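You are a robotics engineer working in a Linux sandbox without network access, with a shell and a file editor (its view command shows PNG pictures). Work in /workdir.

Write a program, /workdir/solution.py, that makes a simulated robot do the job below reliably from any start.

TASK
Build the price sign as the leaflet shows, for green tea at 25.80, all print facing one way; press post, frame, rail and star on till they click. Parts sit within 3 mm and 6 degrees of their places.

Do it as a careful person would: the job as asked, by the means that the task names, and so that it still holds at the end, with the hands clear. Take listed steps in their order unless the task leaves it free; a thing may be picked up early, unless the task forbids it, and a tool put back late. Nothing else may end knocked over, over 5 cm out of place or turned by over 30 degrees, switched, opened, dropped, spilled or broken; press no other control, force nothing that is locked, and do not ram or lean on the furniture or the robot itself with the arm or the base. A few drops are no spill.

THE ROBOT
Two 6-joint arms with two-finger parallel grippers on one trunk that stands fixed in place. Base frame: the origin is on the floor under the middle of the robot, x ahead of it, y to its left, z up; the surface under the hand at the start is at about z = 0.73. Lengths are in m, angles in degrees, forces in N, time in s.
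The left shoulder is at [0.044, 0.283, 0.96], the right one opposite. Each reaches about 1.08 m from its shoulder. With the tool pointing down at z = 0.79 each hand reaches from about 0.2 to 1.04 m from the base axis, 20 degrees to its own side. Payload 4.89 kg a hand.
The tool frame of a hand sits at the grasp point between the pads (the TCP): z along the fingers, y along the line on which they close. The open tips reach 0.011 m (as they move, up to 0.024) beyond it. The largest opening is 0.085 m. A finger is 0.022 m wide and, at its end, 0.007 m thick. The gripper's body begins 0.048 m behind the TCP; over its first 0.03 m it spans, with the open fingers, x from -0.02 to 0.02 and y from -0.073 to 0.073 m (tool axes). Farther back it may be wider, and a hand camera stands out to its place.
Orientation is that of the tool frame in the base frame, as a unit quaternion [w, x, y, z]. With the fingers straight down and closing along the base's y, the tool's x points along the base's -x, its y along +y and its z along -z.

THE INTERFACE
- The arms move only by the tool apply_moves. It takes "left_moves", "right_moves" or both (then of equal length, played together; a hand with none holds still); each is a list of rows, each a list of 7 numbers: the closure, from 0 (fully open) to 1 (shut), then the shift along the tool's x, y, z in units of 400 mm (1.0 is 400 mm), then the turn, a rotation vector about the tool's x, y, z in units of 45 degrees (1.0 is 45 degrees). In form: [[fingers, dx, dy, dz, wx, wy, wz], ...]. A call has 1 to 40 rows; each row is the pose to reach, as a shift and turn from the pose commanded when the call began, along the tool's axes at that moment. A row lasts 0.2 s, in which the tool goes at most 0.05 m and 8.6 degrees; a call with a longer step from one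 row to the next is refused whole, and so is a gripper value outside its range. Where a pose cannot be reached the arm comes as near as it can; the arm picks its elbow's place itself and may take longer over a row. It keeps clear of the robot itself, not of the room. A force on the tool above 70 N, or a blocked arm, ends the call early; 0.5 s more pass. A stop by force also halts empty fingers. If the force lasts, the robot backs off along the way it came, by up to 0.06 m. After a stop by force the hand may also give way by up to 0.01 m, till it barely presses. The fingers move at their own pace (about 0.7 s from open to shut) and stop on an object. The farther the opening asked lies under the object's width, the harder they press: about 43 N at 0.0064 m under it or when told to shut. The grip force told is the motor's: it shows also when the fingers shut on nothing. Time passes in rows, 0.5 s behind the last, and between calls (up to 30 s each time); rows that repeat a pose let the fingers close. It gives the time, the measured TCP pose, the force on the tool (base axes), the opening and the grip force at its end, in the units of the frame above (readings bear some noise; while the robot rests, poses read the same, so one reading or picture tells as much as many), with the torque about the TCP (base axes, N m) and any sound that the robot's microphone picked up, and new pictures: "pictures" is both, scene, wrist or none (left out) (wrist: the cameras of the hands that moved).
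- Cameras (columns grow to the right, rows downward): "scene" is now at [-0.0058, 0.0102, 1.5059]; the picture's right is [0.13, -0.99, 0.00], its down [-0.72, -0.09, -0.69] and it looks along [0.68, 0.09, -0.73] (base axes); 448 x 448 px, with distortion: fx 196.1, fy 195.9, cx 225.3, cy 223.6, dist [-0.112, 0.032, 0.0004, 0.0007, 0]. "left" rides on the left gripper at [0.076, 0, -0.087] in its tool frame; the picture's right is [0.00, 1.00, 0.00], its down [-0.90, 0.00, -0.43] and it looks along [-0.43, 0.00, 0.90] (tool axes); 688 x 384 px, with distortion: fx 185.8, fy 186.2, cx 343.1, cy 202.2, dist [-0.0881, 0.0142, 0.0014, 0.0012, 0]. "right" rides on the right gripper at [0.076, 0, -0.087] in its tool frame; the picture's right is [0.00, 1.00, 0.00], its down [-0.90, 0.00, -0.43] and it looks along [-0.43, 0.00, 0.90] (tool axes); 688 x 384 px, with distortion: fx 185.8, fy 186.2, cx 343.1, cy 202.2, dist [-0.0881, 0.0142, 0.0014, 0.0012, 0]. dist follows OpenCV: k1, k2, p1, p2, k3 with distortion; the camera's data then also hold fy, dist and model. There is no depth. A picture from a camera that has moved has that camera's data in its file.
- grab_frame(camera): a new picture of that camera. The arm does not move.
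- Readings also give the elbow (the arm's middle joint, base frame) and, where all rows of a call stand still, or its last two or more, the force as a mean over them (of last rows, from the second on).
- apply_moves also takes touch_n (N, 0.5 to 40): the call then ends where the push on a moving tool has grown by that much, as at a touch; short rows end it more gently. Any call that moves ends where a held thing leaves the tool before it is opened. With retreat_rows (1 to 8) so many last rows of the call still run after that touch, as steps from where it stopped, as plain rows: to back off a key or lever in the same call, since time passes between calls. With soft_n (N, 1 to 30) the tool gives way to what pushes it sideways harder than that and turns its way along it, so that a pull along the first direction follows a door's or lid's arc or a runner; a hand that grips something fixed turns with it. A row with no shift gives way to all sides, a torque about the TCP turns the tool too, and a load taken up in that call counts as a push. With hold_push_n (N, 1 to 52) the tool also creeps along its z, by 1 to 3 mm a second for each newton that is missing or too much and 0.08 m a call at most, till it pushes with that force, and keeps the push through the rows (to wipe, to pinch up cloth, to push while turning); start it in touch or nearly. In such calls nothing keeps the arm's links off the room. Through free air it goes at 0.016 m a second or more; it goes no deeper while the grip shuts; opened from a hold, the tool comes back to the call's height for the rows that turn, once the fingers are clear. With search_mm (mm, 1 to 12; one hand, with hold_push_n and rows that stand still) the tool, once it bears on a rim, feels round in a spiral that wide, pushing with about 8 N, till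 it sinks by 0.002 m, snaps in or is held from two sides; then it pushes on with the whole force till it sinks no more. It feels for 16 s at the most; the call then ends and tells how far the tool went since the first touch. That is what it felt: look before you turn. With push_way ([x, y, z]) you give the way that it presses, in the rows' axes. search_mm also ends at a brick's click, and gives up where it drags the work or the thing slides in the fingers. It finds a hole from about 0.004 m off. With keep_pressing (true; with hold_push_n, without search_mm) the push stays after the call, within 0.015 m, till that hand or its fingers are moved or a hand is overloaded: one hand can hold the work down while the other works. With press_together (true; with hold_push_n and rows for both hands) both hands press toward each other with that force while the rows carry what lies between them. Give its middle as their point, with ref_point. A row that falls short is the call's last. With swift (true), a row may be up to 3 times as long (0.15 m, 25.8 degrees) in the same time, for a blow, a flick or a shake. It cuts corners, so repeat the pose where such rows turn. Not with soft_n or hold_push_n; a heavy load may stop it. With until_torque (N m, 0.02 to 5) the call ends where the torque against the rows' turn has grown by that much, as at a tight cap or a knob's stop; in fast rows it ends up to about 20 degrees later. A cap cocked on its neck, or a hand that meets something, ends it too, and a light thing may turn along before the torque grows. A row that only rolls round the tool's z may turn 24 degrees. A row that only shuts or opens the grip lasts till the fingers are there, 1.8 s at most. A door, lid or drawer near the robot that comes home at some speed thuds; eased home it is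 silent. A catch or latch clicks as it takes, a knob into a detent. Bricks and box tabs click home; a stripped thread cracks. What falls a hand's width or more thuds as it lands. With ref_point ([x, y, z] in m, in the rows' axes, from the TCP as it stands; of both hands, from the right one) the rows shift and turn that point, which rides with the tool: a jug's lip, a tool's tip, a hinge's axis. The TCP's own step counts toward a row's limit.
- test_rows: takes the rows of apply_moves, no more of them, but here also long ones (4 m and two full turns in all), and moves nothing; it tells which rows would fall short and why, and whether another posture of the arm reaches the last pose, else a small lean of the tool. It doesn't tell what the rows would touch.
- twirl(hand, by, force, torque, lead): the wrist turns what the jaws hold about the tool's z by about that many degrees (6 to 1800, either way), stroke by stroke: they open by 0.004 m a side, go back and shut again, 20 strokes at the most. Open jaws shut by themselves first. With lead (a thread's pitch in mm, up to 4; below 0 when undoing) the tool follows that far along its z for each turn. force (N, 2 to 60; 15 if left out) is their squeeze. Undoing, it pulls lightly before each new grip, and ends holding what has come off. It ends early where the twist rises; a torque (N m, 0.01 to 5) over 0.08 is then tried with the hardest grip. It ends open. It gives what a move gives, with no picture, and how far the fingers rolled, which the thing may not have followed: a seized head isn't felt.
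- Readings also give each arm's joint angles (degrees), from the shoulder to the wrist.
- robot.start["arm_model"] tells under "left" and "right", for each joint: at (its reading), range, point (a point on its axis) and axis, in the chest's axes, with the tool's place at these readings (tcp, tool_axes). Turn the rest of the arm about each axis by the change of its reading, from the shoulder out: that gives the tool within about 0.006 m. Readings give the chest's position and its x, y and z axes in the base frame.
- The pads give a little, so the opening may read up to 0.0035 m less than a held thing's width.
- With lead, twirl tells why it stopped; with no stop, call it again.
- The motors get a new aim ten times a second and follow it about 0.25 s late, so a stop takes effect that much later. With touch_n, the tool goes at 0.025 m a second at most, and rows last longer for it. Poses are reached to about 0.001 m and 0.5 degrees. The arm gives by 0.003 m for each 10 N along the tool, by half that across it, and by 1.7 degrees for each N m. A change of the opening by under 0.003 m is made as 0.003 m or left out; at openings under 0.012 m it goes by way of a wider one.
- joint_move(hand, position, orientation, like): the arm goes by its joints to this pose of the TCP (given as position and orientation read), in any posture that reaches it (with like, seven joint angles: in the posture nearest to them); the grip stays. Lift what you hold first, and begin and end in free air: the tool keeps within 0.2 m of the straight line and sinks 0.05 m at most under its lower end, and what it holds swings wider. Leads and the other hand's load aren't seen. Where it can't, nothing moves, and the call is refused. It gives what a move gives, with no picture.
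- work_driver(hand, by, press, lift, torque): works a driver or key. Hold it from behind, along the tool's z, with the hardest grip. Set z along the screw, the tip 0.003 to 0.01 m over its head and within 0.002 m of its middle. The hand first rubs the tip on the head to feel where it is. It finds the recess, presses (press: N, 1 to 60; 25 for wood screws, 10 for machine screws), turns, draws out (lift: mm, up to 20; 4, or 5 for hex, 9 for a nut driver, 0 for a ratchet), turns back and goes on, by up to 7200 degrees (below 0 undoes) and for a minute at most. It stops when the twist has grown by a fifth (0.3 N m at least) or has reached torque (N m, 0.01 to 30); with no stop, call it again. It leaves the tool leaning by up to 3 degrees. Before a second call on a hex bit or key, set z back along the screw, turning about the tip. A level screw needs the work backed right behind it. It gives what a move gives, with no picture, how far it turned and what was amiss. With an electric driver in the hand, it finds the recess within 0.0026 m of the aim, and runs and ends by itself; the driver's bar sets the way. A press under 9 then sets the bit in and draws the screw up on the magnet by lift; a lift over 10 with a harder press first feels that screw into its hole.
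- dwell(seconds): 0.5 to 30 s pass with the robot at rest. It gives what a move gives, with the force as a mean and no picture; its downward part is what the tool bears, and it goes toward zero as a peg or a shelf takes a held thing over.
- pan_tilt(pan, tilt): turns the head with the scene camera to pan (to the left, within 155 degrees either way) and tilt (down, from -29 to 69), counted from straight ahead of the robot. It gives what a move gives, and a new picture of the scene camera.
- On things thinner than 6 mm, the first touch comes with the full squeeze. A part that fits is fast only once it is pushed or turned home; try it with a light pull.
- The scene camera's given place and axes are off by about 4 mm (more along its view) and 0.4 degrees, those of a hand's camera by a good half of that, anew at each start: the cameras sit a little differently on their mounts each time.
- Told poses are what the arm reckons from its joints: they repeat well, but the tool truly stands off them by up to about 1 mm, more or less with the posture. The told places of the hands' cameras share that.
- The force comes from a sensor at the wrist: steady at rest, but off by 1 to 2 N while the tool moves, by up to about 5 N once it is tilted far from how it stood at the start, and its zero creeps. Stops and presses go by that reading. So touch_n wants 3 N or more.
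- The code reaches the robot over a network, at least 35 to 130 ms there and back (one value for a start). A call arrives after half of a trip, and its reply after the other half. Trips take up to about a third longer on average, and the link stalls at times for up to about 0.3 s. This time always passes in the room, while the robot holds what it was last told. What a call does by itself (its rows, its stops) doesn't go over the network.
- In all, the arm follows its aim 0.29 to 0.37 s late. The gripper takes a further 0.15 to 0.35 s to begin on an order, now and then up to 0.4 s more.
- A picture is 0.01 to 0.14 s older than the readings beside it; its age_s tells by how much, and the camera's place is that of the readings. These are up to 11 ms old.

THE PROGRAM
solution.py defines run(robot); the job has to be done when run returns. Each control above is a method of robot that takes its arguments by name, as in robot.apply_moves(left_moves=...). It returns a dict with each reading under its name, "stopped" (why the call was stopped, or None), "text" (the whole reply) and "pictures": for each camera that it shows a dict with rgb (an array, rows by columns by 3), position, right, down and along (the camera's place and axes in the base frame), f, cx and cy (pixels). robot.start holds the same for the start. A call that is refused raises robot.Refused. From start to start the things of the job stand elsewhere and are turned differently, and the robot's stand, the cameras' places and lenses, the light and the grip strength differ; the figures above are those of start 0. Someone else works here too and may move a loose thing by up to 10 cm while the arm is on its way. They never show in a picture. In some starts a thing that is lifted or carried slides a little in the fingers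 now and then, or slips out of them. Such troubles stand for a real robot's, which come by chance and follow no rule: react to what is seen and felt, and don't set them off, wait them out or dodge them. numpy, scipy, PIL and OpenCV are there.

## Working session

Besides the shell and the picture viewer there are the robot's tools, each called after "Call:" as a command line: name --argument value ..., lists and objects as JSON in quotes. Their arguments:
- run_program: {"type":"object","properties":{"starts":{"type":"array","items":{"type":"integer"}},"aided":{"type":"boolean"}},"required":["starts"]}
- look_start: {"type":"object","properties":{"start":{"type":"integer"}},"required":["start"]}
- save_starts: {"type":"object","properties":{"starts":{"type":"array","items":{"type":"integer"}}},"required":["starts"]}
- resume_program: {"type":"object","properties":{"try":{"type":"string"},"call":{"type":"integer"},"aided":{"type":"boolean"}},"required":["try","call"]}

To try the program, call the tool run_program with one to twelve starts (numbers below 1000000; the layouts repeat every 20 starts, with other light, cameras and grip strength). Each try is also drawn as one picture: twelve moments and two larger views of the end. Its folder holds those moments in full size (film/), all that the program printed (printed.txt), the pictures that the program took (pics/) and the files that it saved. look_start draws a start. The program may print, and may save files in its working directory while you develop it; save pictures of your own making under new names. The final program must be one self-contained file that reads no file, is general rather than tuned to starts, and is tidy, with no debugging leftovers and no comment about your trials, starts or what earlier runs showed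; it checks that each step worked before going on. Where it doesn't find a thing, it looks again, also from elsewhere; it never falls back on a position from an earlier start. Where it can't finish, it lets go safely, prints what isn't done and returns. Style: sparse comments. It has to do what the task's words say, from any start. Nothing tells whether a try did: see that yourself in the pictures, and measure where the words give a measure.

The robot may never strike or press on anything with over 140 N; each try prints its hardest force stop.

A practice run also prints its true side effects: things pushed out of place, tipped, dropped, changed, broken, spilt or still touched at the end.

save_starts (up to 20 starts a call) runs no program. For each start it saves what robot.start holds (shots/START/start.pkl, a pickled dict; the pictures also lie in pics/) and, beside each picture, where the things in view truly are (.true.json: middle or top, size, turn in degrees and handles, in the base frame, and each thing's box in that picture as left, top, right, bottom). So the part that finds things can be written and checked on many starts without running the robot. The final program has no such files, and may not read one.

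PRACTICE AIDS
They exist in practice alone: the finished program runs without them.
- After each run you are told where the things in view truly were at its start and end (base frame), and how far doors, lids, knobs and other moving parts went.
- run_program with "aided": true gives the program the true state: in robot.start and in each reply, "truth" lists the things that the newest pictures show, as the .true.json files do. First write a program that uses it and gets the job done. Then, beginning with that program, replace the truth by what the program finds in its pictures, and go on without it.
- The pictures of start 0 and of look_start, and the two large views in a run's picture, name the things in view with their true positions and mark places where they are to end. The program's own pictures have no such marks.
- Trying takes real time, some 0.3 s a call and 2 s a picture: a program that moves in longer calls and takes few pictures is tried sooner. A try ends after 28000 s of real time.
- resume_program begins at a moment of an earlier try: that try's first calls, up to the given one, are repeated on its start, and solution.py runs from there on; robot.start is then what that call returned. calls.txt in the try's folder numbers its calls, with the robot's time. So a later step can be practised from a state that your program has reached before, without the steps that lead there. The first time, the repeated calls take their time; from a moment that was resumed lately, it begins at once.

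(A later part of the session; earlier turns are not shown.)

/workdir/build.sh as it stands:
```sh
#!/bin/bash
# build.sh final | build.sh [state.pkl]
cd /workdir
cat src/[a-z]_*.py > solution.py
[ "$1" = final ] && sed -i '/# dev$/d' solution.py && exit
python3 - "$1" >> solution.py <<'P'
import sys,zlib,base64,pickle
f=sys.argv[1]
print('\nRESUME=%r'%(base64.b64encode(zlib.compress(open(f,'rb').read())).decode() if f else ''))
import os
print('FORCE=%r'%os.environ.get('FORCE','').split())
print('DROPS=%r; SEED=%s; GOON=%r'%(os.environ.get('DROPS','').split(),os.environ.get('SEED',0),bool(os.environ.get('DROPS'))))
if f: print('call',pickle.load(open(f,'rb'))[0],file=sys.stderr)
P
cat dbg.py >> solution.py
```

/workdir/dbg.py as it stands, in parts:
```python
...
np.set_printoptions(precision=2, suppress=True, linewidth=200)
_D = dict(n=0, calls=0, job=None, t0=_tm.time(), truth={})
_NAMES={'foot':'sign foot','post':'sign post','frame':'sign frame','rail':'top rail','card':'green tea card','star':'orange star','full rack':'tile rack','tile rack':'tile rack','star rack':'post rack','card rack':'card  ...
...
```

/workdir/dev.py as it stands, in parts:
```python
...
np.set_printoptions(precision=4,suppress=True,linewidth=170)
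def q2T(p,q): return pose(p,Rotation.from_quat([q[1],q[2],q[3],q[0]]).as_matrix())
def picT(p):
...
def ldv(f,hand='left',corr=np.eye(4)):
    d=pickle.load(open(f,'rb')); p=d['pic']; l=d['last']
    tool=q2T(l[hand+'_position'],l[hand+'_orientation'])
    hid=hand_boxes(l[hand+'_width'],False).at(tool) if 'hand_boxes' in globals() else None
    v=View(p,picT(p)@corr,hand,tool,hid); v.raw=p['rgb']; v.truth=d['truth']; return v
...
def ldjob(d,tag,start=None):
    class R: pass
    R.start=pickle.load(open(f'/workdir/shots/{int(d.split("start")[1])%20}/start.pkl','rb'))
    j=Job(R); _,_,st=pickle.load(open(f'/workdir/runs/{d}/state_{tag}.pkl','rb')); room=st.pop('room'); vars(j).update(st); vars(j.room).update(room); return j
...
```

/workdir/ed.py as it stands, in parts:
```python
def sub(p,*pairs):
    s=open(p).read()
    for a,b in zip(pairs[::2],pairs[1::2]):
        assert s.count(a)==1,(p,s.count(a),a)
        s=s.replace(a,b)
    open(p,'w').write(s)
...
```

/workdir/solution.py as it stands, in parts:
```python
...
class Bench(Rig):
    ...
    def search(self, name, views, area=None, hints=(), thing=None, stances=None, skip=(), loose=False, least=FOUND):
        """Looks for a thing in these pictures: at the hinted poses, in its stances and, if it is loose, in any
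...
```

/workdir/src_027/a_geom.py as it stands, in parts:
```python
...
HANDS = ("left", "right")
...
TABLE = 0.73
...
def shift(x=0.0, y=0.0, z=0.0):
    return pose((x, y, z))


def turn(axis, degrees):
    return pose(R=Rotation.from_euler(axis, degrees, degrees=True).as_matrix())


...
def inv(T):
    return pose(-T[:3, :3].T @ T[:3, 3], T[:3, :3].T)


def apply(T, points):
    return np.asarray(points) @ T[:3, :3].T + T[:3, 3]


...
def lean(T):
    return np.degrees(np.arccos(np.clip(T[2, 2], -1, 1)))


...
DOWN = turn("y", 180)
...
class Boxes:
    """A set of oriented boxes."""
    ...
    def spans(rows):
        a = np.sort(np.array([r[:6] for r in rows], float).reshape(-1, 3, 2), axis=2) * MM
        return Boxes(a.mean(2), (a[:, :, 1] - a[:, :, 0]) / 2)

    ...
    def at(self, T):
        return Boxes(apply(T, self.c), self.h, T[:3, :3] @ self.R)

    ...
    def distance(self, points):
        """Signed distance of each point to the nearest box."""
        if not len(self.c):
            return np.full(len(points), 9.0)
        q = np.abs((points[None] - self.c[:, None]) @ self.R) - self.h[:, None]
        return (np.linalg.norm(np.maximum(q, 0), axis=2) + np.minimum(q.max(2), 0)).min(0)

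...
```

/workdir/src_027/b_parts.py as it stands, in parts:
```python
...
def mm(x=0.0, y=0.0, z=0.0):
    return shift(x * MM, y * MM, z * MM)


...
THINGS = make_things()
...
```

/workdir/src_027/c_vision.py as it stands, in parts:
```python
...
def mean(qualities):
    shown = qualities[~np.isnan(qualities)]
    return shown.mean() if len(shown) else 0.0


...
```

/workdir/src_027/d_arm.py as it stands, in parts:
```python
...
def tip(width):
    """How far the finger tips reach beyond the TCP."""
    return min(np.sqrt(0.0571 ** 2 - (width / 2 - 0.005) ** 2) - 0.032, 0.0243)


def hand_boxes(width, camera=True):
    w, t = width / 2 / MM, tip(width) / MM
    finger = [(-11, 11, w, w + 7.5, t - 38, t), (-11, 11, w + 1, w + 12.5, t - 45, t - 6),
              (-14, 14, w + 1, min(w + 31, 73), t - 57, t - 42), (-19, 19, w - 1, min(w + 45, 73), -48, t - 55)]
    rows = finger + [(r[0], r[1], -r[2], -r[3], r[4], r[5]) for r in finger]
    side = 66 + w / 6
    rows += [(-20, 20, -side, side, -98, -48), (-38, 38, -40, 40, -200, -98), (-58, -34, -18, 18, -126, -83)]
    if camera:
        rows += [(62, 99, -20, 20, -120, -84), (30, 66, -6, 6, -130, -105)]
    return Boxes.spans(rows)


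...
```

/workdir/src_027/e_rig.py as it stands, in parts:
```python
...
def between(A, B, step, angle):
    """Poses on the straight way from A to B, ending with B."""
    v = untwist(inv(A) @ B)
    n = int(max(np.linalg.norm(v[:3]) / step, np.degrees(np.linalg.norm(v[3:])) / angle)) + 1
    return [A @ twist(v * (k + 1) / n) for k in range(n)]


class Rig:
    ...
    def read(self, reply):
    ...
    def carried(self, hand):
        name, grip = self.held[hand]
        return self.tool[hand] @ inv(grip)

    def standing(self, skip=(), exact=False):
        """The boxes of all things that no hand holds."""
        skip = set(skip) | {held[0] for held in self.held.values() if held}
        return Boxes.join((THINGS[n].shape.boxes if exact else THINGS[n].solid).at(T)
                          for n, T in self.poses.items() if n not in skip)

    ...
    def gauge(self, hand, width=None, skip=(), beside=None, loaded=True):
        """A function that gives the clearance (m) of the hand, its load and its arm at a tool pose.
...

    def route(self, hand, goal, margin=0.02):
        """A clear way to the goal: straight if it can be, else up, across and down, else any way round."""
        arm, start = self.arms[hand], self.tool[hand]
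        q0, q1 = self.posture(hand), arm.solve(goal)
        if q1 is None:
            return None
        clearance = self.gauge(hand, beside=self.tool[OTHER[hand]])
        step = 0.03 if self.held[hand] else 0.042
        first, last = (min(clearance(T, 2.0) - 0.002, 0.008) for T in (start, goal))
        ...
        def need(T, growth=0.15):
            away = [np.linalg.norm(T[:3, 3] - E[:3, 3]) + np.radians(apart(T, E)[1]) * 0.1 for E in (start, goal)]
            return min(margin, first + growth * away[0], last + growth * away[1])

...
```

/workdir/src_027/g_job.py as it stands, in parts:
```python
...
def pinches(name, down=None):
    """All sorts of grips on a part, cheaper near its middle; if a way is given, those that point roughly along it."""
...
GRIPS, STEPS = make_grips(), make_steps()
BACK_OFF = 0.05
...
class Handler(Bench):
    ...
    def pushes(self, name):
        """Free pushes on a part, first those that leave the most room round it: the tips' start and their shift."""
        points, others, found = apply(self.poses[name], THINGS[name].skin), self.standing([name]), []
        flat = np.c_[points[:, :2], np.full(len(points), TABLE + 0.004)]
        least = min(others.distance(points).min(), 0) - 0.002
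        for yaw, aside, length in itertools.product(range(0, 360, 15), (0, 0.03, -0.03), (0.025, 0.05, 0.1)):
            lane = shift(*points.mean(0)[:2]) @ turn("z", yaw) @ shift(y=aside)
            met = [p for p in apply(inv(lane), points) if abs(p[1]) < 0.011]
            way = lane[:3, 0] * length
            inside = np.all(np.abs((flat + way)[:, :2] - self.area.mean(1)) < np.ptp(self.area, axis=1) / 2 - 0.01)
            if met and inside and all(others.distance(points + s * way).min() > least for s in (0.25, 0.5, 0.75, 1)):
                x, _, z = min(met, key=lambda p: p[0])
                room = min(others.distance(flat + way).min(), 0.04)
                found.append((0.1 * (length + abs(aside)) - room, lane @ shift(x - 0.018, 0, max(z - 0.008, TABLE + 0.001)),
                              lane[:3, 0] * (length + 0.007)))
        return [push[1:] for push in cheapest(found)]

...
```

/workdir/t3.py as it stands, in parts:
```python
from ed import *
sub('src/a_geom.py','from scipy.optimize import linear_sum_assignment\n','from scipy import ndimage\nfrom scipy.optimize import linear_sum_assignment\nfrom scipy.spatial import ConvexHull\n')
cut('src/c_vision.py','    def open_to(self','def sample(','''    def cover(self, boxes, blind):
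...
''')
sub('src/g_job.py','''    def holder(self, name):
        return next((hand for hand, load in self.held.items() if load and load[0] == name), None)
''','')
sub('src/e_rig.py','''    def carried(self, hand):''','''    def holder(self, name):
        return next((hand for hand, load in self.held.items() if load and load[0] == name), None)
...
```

```bash
cd /workdir && cat t23.py; OMP_NUM_THREADS=1 python3 t23.py 2>&1 | cut -c1-170 | tail -100
```

```text
import glob,re,collections
for f in sorted(glob.glob('runs/0[12][0-9]_*/log.txt')):
    if int(f[5:8])<14: continue
    L=open(f).read().split('\n'); foot=None; out=[]; delib=-99
    for i,l in enumerate(L):
        m=re.search(r'calibrate \w+ True \[(.*?)\]',l)
        if m: foot=[float(x) for x in m[1].split()]
        if 'DELIBERATE' in l: delib=i
        m=re.search(r'TROUBLE in \w+ the (\S+) has left',l)
        if m and not any('has left' in x for x in L[i-1:i]) and i-delib>8:
            name=m[1]; row=re.search(r'row (\d+)',' '.join(L[i-3:i]))
            fa=next((re.search(r'\[([-\d. ]+)\] yaw (\S+) lean (\S+)',x.split('found again')[1]) for x in L[i:] if 'found again '+name+' ' in x),None)
            p=[float(x) for x in fa[1].split()] if fa else None
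            bad=any('GAVE UP '+name+' ' in x for x in L[i:])
            out.append('%s r%s %s%s'%(name,row and row[1],'(%d,%d,%d)'%(p[0]-foot[0],p[1]-foot[1],p[2]) if p and foot else p,' FAIL'*bad))
    if out: print(f[5:-8],'; '.join(out))
017_start19 star r8 (166,-263,756)
017_start9 8 r10 (240,-61,734)
019_start23 . r14 (65,-81,735); 2 r4 (93,-96,749); 2 r6 (62,-136,734); card r17 (121,-152,737)
019_start30 card r4 (190,314,766)
019_start35 5 r23 (398,48,734); yuan r12 (208,41,760); rail r4 (156,369,742)
021_start40 2 r11 (148,-302,733); star r19 (146,-61,736)
021_start42 5 rNone (242,-382,796); yuan r15 (-52,-242,748); card r4 (227,277,766)
021_start43 card r4 (293,275,767)
021_start45 rail r6 (145,290,743)
021_start49 2 r28 (126,-75,732); 2 r18 (170,-118,749); 8 r4 (37,-160,771); 8 r2 (36,-150,767); star r4 (199,-329,773)
022_start51 2 r12 (199,-410,761); card r8 (153,260,766)
022_start53 . r20 (63,-159,732); 5 r25 (43,-81,749)
022_start57 post r5 (423,-377,740); . r15 (92,-123,735)
023_start60 foot r4 [566.3, 102.7, 747.7]; 5 r26 (142,-27,749); card r12 (158,34,740)
023_start63 post r4 (416,17,740)
024_start69 card r25 [672.7, -110.8, 765.8]
025_start61 post r22 (141,-57,740) FAIL
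025_start65 . r8 (176,-13,733); 5 r22 (218,44,733); 5 r18 (174,-41,733); yuan r12 (234,-16,733); yuan r4 (233,-16,733); card r3 (269,256,766); star r8 (351,78,735)
025_start68 5 r17 (147,-141,733)
026_start61 rail r4 (33,268,744)
026_start64 5 r18 (108,-152,761); 0 r6 (1,-80,733); 0 r11 (135,51,733); 0 r15 (60,-161,734); card r20 (221,75,731)
026_start65 frame r4 (451,236,804); . r7 (121,-97,736)
026_start66 post r4 (225,-39,740); 2 r11 (211,-254,767); 5 r4 (262,-300,790); card r20 None FAIL
026_start71 post r23 (24,-96,740); 2 r13 (126,-389,733); yuan r16 (-26,-93,733)
027_start61 8 r4 (18,-165,768); star r6 (255,-250,773); star r17 (192,-220,740)
027_start66 yuan r34 (80,-306,747); card r33 (359,151,731)
027_start72 . r4 (259,74,738); . r14 (169,-92,734); 2 r27 (-123,-182,750); 2 r6 (36,271,733); rail r5 (59,254,743); rail r5 (24,251,743)
```

```bash
cd /workdir && cat > t25.py <<'E'
exec(open('dev.py').read())
run,tag,name=sys.argv[1:4]
j=ldjob(run,tag); j.held={h:None for h in HANDS}
T=j.poses[name]; print(T.round(3))
pts=apply(T,THINGS[name].skin)
for n in j.poses:
    if n!=name:
        d=THINGS[n].solid.at(j.poses[n]).distance(pts).min()
        if d<0.04: print(n,round(d*1e3,1))
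P=j.pushes(name); print(len(P))
gauges = {h: (j.gauge(h, 0.0), j.gauge(h, 0.0, [name])) for h in HANDS}
others=j.standing([name]); flat = np.c_[pts[:, :2], np.full(len(pts), TABLE + 0.004)]
for start,way in P[:60]:
    ok=[]
    for tilt, hand, yaw in itertools.product((0, 30, -30), HANDS, (0, 90, 180, 270)):
        T = start @ turn("z", yaw) @ mm(z=abs(tilt) / 5) @ turn("y", tilt) @ DOWN @ shift(z=-tip(0))
        (whole, rest), back = gauges[hand], shift(z=-BACK_OFF)
        if (all(whole(P) > 0.0005 for P in between(T, T @ back, 0.02, 5) + [T])
                    and all(rest(shift(*s * way) @ P) > 0.0005 for s in (0.25, 0.5, 0.75, 1) for P in (T, T @ back))):
            ok.append((tilt,hand,yaw)); break
    print((start[:3,3]*1e3).round(),(way*1e3).round(),'room %.1f'%(others.distance(flat+way).min()*1e3),ok)
E
OMP_NUM_THREADS=1 python3 t25.py 027_start61 card_2 card
```

```text
[[-0.342 -0.534  0.773  0.565]
 [-0.94   0.198 -0.279  0.239]
 [-0.004 -0.822 -0.57   0.765]
 [ 0.     0.     0.     1.   ]]
card rack 1.4
foot 4.4
frame rest -4.0
213
[623. 365. 751.] [ -8. -31.   0.] room -2.6 [(0, 'left', 0)]
[657. 353. 731.] [-16. -28.   0.] room -2.7 []
[653. 297. 731.] [-23. -23.   0.] room -2.7 []
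[643. 263. 731.] [-28. -16.   0.] room -2.7 []
[637. 244. 731.] [-31.  -8.   0.] room -2.7 [(30, 'left', 0)]
[633. 231. 731.] [-32.   0.   0.] room -2.7 [(0, 'left', 90)]
[628. 220. 731.] [-31.   8.   0.] room -2.7 [(0, 'left', 90)]
[605. 162. 731.] [-8. 31.  0.] room -2.8 [(0, 'left', 0)]
[624. 210. 731.] [-28.  16.   0.] room -2.8 [(0, 'left', 0)]
[615. 182. 731.] [-16.  28.   0.] room -2.8 [(0, 'left', 0)]
[620. 198. 731.] [-23.  23.   0.] room -2.8 [(0, 'left', 0)]
[587. 348. 756.] [ -0. -32.   0.] room -3.6 [(0, 'left', 0)]
[568. 300. 755.] [  8. -31.   0.] room -3.7 []
[587. 115. 731.] [ 0. 32.  0.] room -3.7 [(30, 'left', 0)]
[558. 281. 755.] [ 16. -28.   0.] room -3.7 []
[554. 264. 755.] [ 23. -23.   0.] room -3.8 [(0, 'left', 0)]
[550. 253. 755.] [ 28. -16.   0.] room -3.9 [(0, 'left', 0)]
[546. 242. 755.] [31. -8.  0.] room -4.0 [(0, 'left', 0)]
[541. 231. 755.] [32.  0.  0.] room -4.2 []
[537. 218. 755.] [31.  8.  0.] room -4.2 [(0, 'left', 0)]
[531. 199. 755.] [28. 16.  0.] room -4.3 [(0, 'left', 0)]
[521. 165. 755.] [23. 23.  0.] room -4.4 [(0, 'left', 90)]
[517. 109. 755.] [16. 28.  0.] room -4.4 [(30, 'left', 0)]
[551.  97. 731.] [ 8. 31.  0.] room -4.4 []
[623. 365. 751.] [-15. -55.   0.] room -2.6 [(0, 'left', 0)]
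[657. 353. 731.] [-29. -49.   0.] room -2.6 []
[653. 297. 731.] [-40. -40.   0.] room -2.6 []
[643. 263. 731.] [-49. -29.   0.] room -2.6 []
[637. 244. 731.] [-55. -15.   0.] room -2.7 [(30, 'left', 90)]
[633. 231. 731.] [-57.   0.   0.] room -2.7 [(0, 'left', 180)]
[628. 220. 731.] [-55.  15.   0.] room -2.7 [(0, 'left', 180)]
[624. 210. 731.] [-49.  28.   0.] room -2.8 [(0, 'left', 0)]
[620. 198. 731.] [-40.  40.   0.] room -2.8 [(30, 'left', 180)]
[615. 182. 731.] [-28.  49.   0.] room -2.9 [(0, 'left', 0)]
[605. 162. 731.] [-15.  55.   0.] room -2.9 [(0, 'left', 0)]
[651. 356. 733.] [ -8. -31.   0.] room -2.6 []
[578. 312. 755.] [ -8. -31.   0.] room -2.6 []
[636. 256. 731.] [-16. -28.   0.] room -2.7 [(30, 'left', 270)]
[629. 364. 745.] [-16. -28.   0.] room -2.7 [(0, 'left', 0)]
[628. 230. 731.] [-23. -23.   0.] room -2.7 [(0, 'left', 0)]
[663. 349. 731.] [-23. -23.   0.] room -2.7 []
[626. 219. 731.] [-28. -16.   0.] room -2.7 [(0, 'left', 0)]
[659. 308. 731.] [-28. -16.   0.] room -2.7 []
[627. 211. 731.] [-31.  -8.   0.] room -2.7 [(0, 'left', 0)]
[651. 279. 731.] [-31.  -8.   0.] room -2.7 []
[622. 201. 731.] [-32.   0.   0.] room -2.7 [(0, 'left', 90)]
[644. 261. 731.] [-32.   0.   0.] room -2.7 []
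[618. 192. 731.] [-31.   8.   0.] room -2.7 [(0, 'left', 90)]
[639. 248. 731.] [-31.   8.   0.] room -2.7 [(30, 'left', 0)]
[588. 110. 731.] [-8. 31.  0.] room -2.8 [(30, 'left', 0)]
[624. 208. 731.] [-8. 31.  0.] room -2.8 [(0, 'left', 0)]
[614. 181. 731.] [-28.  16.   0.] room -2.8 [(0, 'left', 0)]
[636. 238. 731.] [-28.  16.   0.] room -2.8 [(30, 'left', 0)]
[602. 144. 731.] [-16.  28.   0.] room -2.8 [(0, 'left', 90)]
[629. 219. 731.] [-16.  28.   0.] room -2.8 [(0, 'left', 0)]
[611. 165. 731.] [-23.  23.   0.] room -2.8 [(0, 'left', 0)]
[632. 229. 731.] [-23.  23.   0.] room -2.8 [(0, 'left', 0)]
[587. 348. 756.] [ -0. -57.   0.] room -3.3 [(30, 'left', 0)]
[568. 300. 755.] [ 15. -55.   0.] room -3.4 []
[587. 115. 731.] [ 0. 57.  0.] room -3.5 [(30, 'left', 0)]
```

```bash
cd /workdir && cat ed.py && python3 - <<'E'
from ed import sub
sub('src/g_job.py',"(0, 0.03, -0.03), (0.025, 0.05, 0.1)):","(0, 0.03, -0.03), (0.025, 0.05, 0.1, 0.15)):",
"""                room = min(others.distance(flat + way).min(), 0.04)
                found.append((0.1 * (length + abs(aside)) - room, lane @ shift(x - 0.018, 0, max(z - 0.008, TABLE + 0.001)),
                              lane[:3, 0] * (length + 0.007)))
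""","""                room = np.minimum(others.distance(flat + way), 0.04)
                found.append((0.1 * (length + abs(aside)) - room.min() - 2 * room.mean(),
                              lane @ shift(x - 0.018, 0, max(z - 0.008, TABLE + 0.001)), lane[:3, 0] * (length + 0.007)))
""")
E
sed -i 's/P\[:60\]/P[:14]/' t25.py; OMP_NUM_THREADS=1 python3 t25.py 027_start61 card_2 card; ls runs/023_start69/state_card* runs/023_start74/state_yuan*; OMP_NUM_THREADS=1 python3 t25.py 023_start69 card_1 card;  SRC=src_027 OMP_NUM_THREADS=1 python3 t25.py 023_start69 card_1 card | head -12
```

```text
def sub(p,*pairs):
    s=open(p).read()
    for a,b in zip(pairs[::2],pairs[1::2]):
        assert s.count(a)==1,(p,s.count(a),a)
        s=s.replace(a,b)
    open(p,'w').write(s)
def cut(p,a,b,new):
    s=open(p).read(); i=s.index(a); k=s.index(b,i) if b else len(s); open(p,'w').write(s[:i]+new+s[k:])
[[-0.342 -0.534  0.773  0.565]
 [-0.94   0.198 -0.279  0.239]
 [-0.004 -0.822 -0.57   0.765]
 [ 0.     0.     0.     1.   ]]
card rack 1.4
foot 4.4
frame rest -4.0
267
[568. 300. 755.] [  41. -152.    0.] room 34.8 [(30, 'left', 90)]
[586. 352. 756.] [  41. -152.    0.] room 34.8 [(0, 'left', 0)]
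[550. 254. 755.] [  41. -152.    0.] room 34.8 [(30, 'left', 90)]
[558. 281. 755.] [  79. -136.    0.] room 25.4 []
[572. 318. 756.] [  79. -136.    0.] room 25.4 [(30, 'left', 0)]
[545. 243. 755.] [  79. -136.    0.] room 25.4 [(30, 'left', 90)]
[568. 300. 755.] [  28. -103.    0.] room -0.9 []
[554. 264. 755.] [ 111. -111.    0.] room 0.9 [(0, 'left', 0)]
[558. 281. 755.] [ 54. -93.   0.] room -3.1 []
[586. 352. 756.] [  28. -103.    0.] room -0.9 [(0, 'left', 0)]
[550. 254. 755.] [  28. -103.    0.] room -0.9 [(0, 'left', 0)]
[587. 348. 756.] [  -0. -157.    0.] room -1.1 [(30, 'left', 90)]
[563. 297. 755.] [ 111. -111.    0.] room 0.9 [(30, 'left', 90)]
[542. 233. 755.] [ 111. -111.    0.] room 0.9 [(30, 'left', 0)]
runs/023_start69/state_card.pkl
runs/023_start69/state_card_1.pkl
runs/023_start69/state_card_2.pkl
runs/023_start69/state_card_3.pkl
runs/023_start69/state_card_4.pkl
runs/023_start69/state_card_5.pkl
runs/023_start69/state_card_6.pkl
runs/023_start74/state_yuan.pkl
runs/023_start74/state_yuan_1.pkl
runs/023_start74/state_yuan_2.pkl
runs/023_start74/state_yuan_3.pkl
runs/023_start74/state_yuan_4.pkl
runs/023_start74/state_yuan_5.pkl
runs/023_start74/state_yuan_6.pkl
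[[ 0.999 -0.01  -0.037  0.482]
 [-0.039 -0.293 -0.955  0.149]
 [-0.002  0.956 -0.293  0.748]
 [ 0.     0.     0.     1.   ]]
rail 0.6
foot 25.5
93
[343. 122. 731.] [157.   0.   0.] room 8.5 [(0, 'left', 0)]
[344. 152. 740.] [157.   0.   0.] room 8.5 []
[342.  92. 731.] [157.   0.   0.] room 8.5 [(0, 'left', 270)]
[399. 169. 738.] [ 28. -16.   0.] room 10.4 [(0, 'left', 0)]
[556. 165. 738.] [-28. -16.   0.] room 8.3 [(0, 'left', 0)]
[345. 158. 738.] [ 55. -15.   0.] room 9.7 [(0, 'left', 0)]
[434. 168. 738.] [ 23. -23.   0.] room 3.8 []
[617. 158. 738.] [-55. -15.   0.] room 8.6 [(0, 'left', 0)]
[463. 167. 738.] [ 28. -16.   0.] room 10.4 []
[347. 164. 738.] [ 28. -16.   0.] room 10.4 [(0, 'left', 0)]
[612. 163. 738.] [-28. -16.   0.] room 8.3 [(0, 'left', 0)]
[494. 164. 738.] [-28. -16.   0.] room 8.3 []
[617. 158. 738.] [-31.  -8.   0.] room 6.6 [(0, 'left', 0)]
[345. 158. 738.] [31. -8.  0.] room 4.2 [(0, 'left', 0)]
[[ 0.999 -0.01  -0.037  0.482]
 [-0.039 -0.293 -0.955  0.149]
 [-0.002  0.956 -0.293  0.748]
 [ 0.     0.     0.     1.   ]]
rail 0.6
foot 25.5
84
[556. 165. 738.] [-28. -16.   0.] room 8.3 [(0, 'left', 0)]
[399. 169. 738.] [ 28. -16.   0.] room 10.4 [(0, 'left', 0)]
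[434. 168. 738.] [ 23. -23.   0.] room 3.8 []
[617. 158. 738.] [-55. -15.   0.] room 8.6 [(0, 'left', 0)]
[612. 163. 738.] [-28. -16.   0.] room 8.3 [(0, 'left', 0)]
```

```bash
cd /workdir && sed -i 's/- room.min() - 2 \* room.mean(),/- room.min() - room.mean(),/' src/g_job.py && OMP_NUM_THREADS=1 python3 t25.py 027_start61 card_2 card | sed -n 8,13p; OMP_NUM_THREADS=1 python3 t25.py 023_start69 card_1 card | sed -n 7,12p; ./build.sh runs/027_start61/state_card_2.pkl; python3 -m py_compile solution.py
```

```text
267
[568. 300. 755.] [  41. -152.    0.] room 34.8 [(30, 'left', 90)]
[586. 352. 756.] [  41. -152.    0.] room 34.8 [(0, 'left', 0)]
[550. 254. 755.] [  41. -152.    0.] room 34.8 [(30, 'left', 90)]
[558. 281. 755.] [  79. -136.    0.] room 25.4 []
[572. 318. 756.] [  79. -136.    0.] room 25.4 [(30, 'left', 0)]
93
[556. 165. 738.] [-28. -16.   0.] room 8.3 [(0, 'left', 0)]
[399. 169. 738.] [ 28. -16.   0.] room 10.4 [(0, 'left', 0)]
[343. 122. 731.] [157.   0.   0.] room 8.5 [(0, 'left', 0)]
[434. 168. 738.] [ 23. -23.   0.] room 3.8 []
[617. 158. 738.] [-55. -15.   0.] room 8.6 [(0, 'left', 0)]call 529
```

Call:
resume_program --try "027_start61" --call 529 --aided true

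```text
start 61: the program ran to its end; ended at 1590 s after 231 calls; force stops 0; side effects: none; picture: runs/028_start61/film.png
truly, at the start (base frame, m): sign foot middle [0.51, 0.062, 0.746], turned -66.0 degrees; figure eight tile middle [0.47, -0.094, 0.768], turned -88.0 degrees; point tile middle [0.474, -0.202, 0.768], turned -88.0 degrees; figure two tile middle [0.475, -0.256, 0.768], turned -88.0 degrees; figure zero tile middle [0.527, -0.114, 0.79], turned -88.0 degrees; white currency tile middle [0.529, -0.172, 0.79], turned -88.0 degrees; figure five tile middle [0.532, -0.288, 0.79], turned -88.0 degrees; green tea card middle [0.579, 0.355, 0.766], turned -90.0 degrees; sign post middle [0.618, -0.255, 0.74], turned -17.0 degrees; sign frame middle [0.769, 0.393, 0.803], turned 176.0 degrees; top rail middle [0.467, 0.339, 0.743], turned -96.0 degrees; orange star middle [0.706, -0.179, 0.772], turned -88.0 degrees; figure nine tile middle [0.531, -0.23, 0.79], turned -88.0 degrees; frame rest middle [0.695, 0.355, 0.747], turned -90.0 degrees; figure six tile middle [0.477, -0.31, 0.768], turned -88.0 degrees; tile rack middle [0.502, -0.201, 0.752], turned -88.0 degrees
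truly, at the end (base frame, m): sign foot middle [0.45, 0.071, 0.746], turned 180.0 degrees; figure eight tile middle [0.439, 0.087, 0.856], turned -180.0 degrees; point tile middle [0.47, 0.087, 0.856], turned -180.0 degrees; figure two tile middle [0.544, 0.088, 0.856], turned -179.0 degrees; figure zero tile middle [0.397, 0.087, 0.856], turned -180.0 degrees; white currency tile middle [0.355, 0.087, 0.856], turned 180.0 degrees; figure five tile middle [0.502, 0.088, 0.856], turned -179.0 degrees; green tea card middle [0.45, 0.057, 0.918], turned -180.0 degrees; sign post middle [0.45, 0.071, 0.779], turned 0.0 degrees; sign frame middle [0.45, 0.071, 0.874], turned -180.0 degrees; top rail middle [0.45, 0.057, 0.953], turned -180.0 degrees; orange star middle [0.45, 0.057, 0.987], turned -180.0 degrees; figure six tile middle [0.476, -0.31, 0.768], turned -89.0 degrees; peach tea card middle [0.53, 0.355, 0.766], turned -90.0 degrees; figure nine tile middle [0.53, -0.23, 0.79], turned -89.0 degrees; card rack middle [0.554, 0.355, 0.742], turned -90.0 degrees
```

```bash
cd /workdir && ./build.sh final && python3 -m py_compile solution.py && python3 - <<'E'
import ast,re,collections
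s=open('solution.py').read(); t=ast.parse(s)
words=collections.Counter(re.findall(r'[A-Za-z_]\w*',s))
for n in ast.walk(t):
    if isinstance(n,(ast.FunctionDef,ast.ClassDef)) and words[n.name]<2 and not n.name.startswith('__'): print('unused def',n.name)
    if isinstance(n,ast.Name) and isinstance(n.ctx,ast.Store) and words[n.id]<2 and n.id!='_': print('unused name',n.id)
    if isinstance(n,ast.Attribute) and isinstance(n.ctx,ast.Store) and len(re.findall(r'\.'+n.attr+r'\b',s))<2: print('unused attr',n.attr)
    if isinstance(n,ast.FunctionDef):
        body=ast.unparse(ast.Module(n.body,[]))
        for a in n.args.args:
            if a.arg!='self' and not re.search(r'\b'+a.arg+r'\b',body): print('unused arg',n.name,a.arg)
        loads={x.id for x in ast.walk(n) if isinstance(x,ast.Name) and isinstance(x.ctx,ast.Load)}
        for x in ast.walk(n):
            if isinstance(x,ast.Name) and isinstance(x.ctx,ast.Store) and x.id not in loads and x.id!='_': print('unused local',n.name,x.id)
        if n.args.defaults: print('  defaults',n.name,[a.arg for a in n.args.args[-len(n.args.defaults):]])
E
grep -n "#" solution.py; grep -n "\blean(\|hand_boxes(.*False\|\.tool\b" solution.py | grep -v "self.tool" ; awk 'length>130' solution.py | cut -c1-200; wc -l solution.py; grep -n "open(\|pickle\|truth\|print(" solution.py
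```

```text
  defaults pose ['p', 'R']
  defaults shift ['x', 'y', 'z']
unused def lean
  defaults mm ['x', 'y', 'z']
  defaults tile_row ['x', 'y', 'z']
  defaults adjust ['others', 'reach', 'start', 'ends']
  defaults fit ['others', 'reach', 'ends']
  defaults hand_boxes ['camera']
  defaults pinches ['down']
unused def run
  defaults __init__ ['centres', 'halves', 'axes']
  defaults __init__ ['outlines', 'step']
  defaults __init__ ['heights', 'headings', 'solid', 'holds']
  defaults __init__ ['hand', 'tool', 'hidden', 'gains']
  defaults within ['margin']
  defaults solve ['bend']
unused local carried name
  defaults standing ['skip', 'exact']
  defaults gauge ['width', 'skip', 'beside', 'loaded']
  defaults line ['step']
  defaults route ['margin']
  defaults vantage ['beside']
  defaults overview ['again']
  defaults search ['area', 'hints', 'thing', 'stances', 'skip', 'loose', 'least']
  defaults refit ['spread', 'start', 'ends']
  defaults look_round ['skip', 'again']
  defaults __init__ ['tilt', 'flip', 'cost', 'axes', 'roll']
  defaults family ['tilts', 'cost']
  defaults __init__ ['clicks', 'turns']
  defaults put_away ['targets']
  defaults clearance ['bend']
  defaults need ['growth']
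18:# ---------------------------------------------------------------- poses
85:# ---------------------------------------------------------------- shapes
184:# ---------------------------------------------------------------- the things (mm; x along, -y to the front, z up)
328:# ---------------------------------------------------------------- pictures
724:# ---------------------------------------------------------------- arms and hands
847:# ---------------------------------------------------------------- moving and looking
907:    # ---- what is where
967:    # ---- moving
1094:    # ---- looking
1126:# ---------------------------------------------------------------- finding the things
1433:# ---------------------------------------------------------------- the job
56:def lean(T):
1320:        items = [(v, shape, lambda x, v=v: inv(v.tool @ MOUNT @ twist(x[6:])) @ foot @ twist(x[:6])) for v in views]
            places = np.unique(np.r_[np.clip((middle - c) @ x + np.array([0, 15, -15, 30, -30, 55, -55, 95, -95]), 4 - span, span - 4),
2086 solution.py
1389:    def read_print(self, name, views):
1609:            self.read_print(name, views)
1773:    def show_print(self, hand, again):
1789:                self.read_print(name, [view])
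1824:                self.show_print(hand, again)
2083:        print(f"Stopped: {trouble}. Not fitted: {', '.join(missing)}.")
2086:        print(f"In doubt: {doubt}.")
```

```bash
cd /workdir && python3 - <<'E'
from ed import sub
sub('src/a_geom.py','''def lean(T):
    return np.degrees(np.arccos(np.clip(T[2, 2], -1, 1)))


''','')
sub('src/d_arm.py','def hand_boxes(width, camera=True):','def hand_boxes(width):',
'''    rows += [(-20, 20, -side, side, -98, -48), (-38, 38, -40, 40, -200, -98), (-58, -34, -18, 18, -126, -83)]
    if camera:
        rows += [(62, 99, -20, 20, -120, -84), (30, 66, -6, 6, -130, -105)]
    return Boxes.spans(rows)
''','''    body = [(-20, 20, -side, side, -98, -48), (-38, 38, -40, 40, -200, -98), (-58, -34, -18, 18, -126, -83)]
    camera = [(62, 99, -20, 20, -120, -84), (30, 66, -6, 6, -130, -105)]
    return Boxes.spans(fingers + body + camera)
''','    rows = finger + [','    fingers = finger + [')
sub('src/e_rig.py','''        name, grip = self.held[hand]
        return self.tool[hand] @ inv(grip)
''','''        return self.tool[hand] @ inv(self.held[hand][1])
''','def route(self, hand, goal, margin=0.02):','def route(self, hand, goal):','return min(margin, first','return min(0.02, first')
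sub('src/g_job.py','''            places = np.unique(np.r_[np.clip((middle - c) @ x + np.array([0, 15, -15, 30, -30, 55, -55, 95, -95]), 4 - span, span - 4),
                                     [span + 2, -span - 2] * int(span < 35)])
''','''            places = (middle - c) @ x + np.array([0, 15, -15, 30, -30, 55, -55, 95, -95])
            places = np.unique(np.r_[np.clip(places, 4 - span, span - 4), [span + 2, -span - 2] * int(span < 35)])
''')
sub('dbg.py',"_D = dict(n=0","def lean(T): return np.degrees(np.arccos(np.clip(T[2, 2], -1, 1)))\n_D = dict(n=0")
sub('dev.py',"def q2T(","def lean(T): return np.degrees(np.arccos(np.clip(T[2, 2], -1, 1)))\ndef q2T(","hand_boxes(l[hand+'_width'],False)","hand_boxes(l[hand+'_width'])")
E
grep -n "route(" src/*.py; ./build.sh final && python3 -m py_compile solution.py && python3 -c "
import solution, numpy as np
print(len(solution.hand_boxes(0.05).c), len(solution.pinches('card')), {k:len(v) for k,v in solution.GRIPS.items()})"; cd src_027 && cat [a-z]_*.py > /tmp/old.py && cd /tmp && python3 -c "
import old as solution
print(len(solution.hand_boxes(0.05).c), len(solution.pinches('card')), {k:len(v) for k,v in solution.GRIPS.items()})"; cd /workdir; rm -rf src_final; cp -r src src_final; md5sum solution.py; tail -15 solution.py; cat fronts.py
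```

```text
src/e_rig.py:167:    def route(self, hand, goal):
src/e_rig.py:233:        path = self.route(hand, goal)
src/e_rig.py:237:            path = self.route(hand, goal)
src/e_rig.py:247:            self.follow(hand, self.route(hand, goal) or [])
src/g_job.py:298:                    and self.route(hand, above)):
13 1880 {'foot': 20, 'post': 8, 'frame': 8, 'card': 10, 'rail': 18, 'star': 10, '2': 18, '5': 18, '.': 6, '8': 18, '0': 18, 'yuan': 18}
13 1880 {'foot': 20, 'post': 8, 'frame': 8, 'card': 10, 'rail': 18, 'star': 10, '2': 18, '5': 18, '.': 6, '8': 18, '0': 18, 'yuan': 18}
b38e4a5c101b1cd35094494308d607bc  solution.py
                    self.park(hand)
            except (Trouble, self.robot.Refused) as trouble:
                self.doubts.append(str(trouble))


def run(robot):
    job = Job(robot)
    try:
        job.build()
    except (Trouble, robot.Refused) as trouble:
        missing = [step.name for step in STEPS if step.name not in job.built]
        print(f"Stopped: {trouble}. Not fitted: {', '.join(missing)}.")
    job.clear_hands()
    for doubt in job.doubts:
        print(f"In doubt: {doubt}.")
import sys,glob,cv2,numpy as np,os
# the last left-hand picture of each try, cropped
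ims=[]
for d in sorted(glob.glob('runs/%s_start*'%sys.argv[1])):
    fs=sorted(glob.glob(d+'/pics/*_left.png'),key=lambda f:int(os.path.basename(f).split('_')[0]))
    im=cv2.imread(fs[-1])[20:330,150:610]
    im=(255*(im/255.)**0.7).astype(np.uint8)
    cv2.putText(im,d.split('start')[1],(4,18),0,0.6,(0,255,255),2); ims.append(im)
while len(ims)%4: ims.append(np.zeros_like(ims[0]))
cv2.imwrite('v/a.png',np.vstack([np.hstack(ims[i:i+4]) for i in range(0,len(ims),4)]))
```

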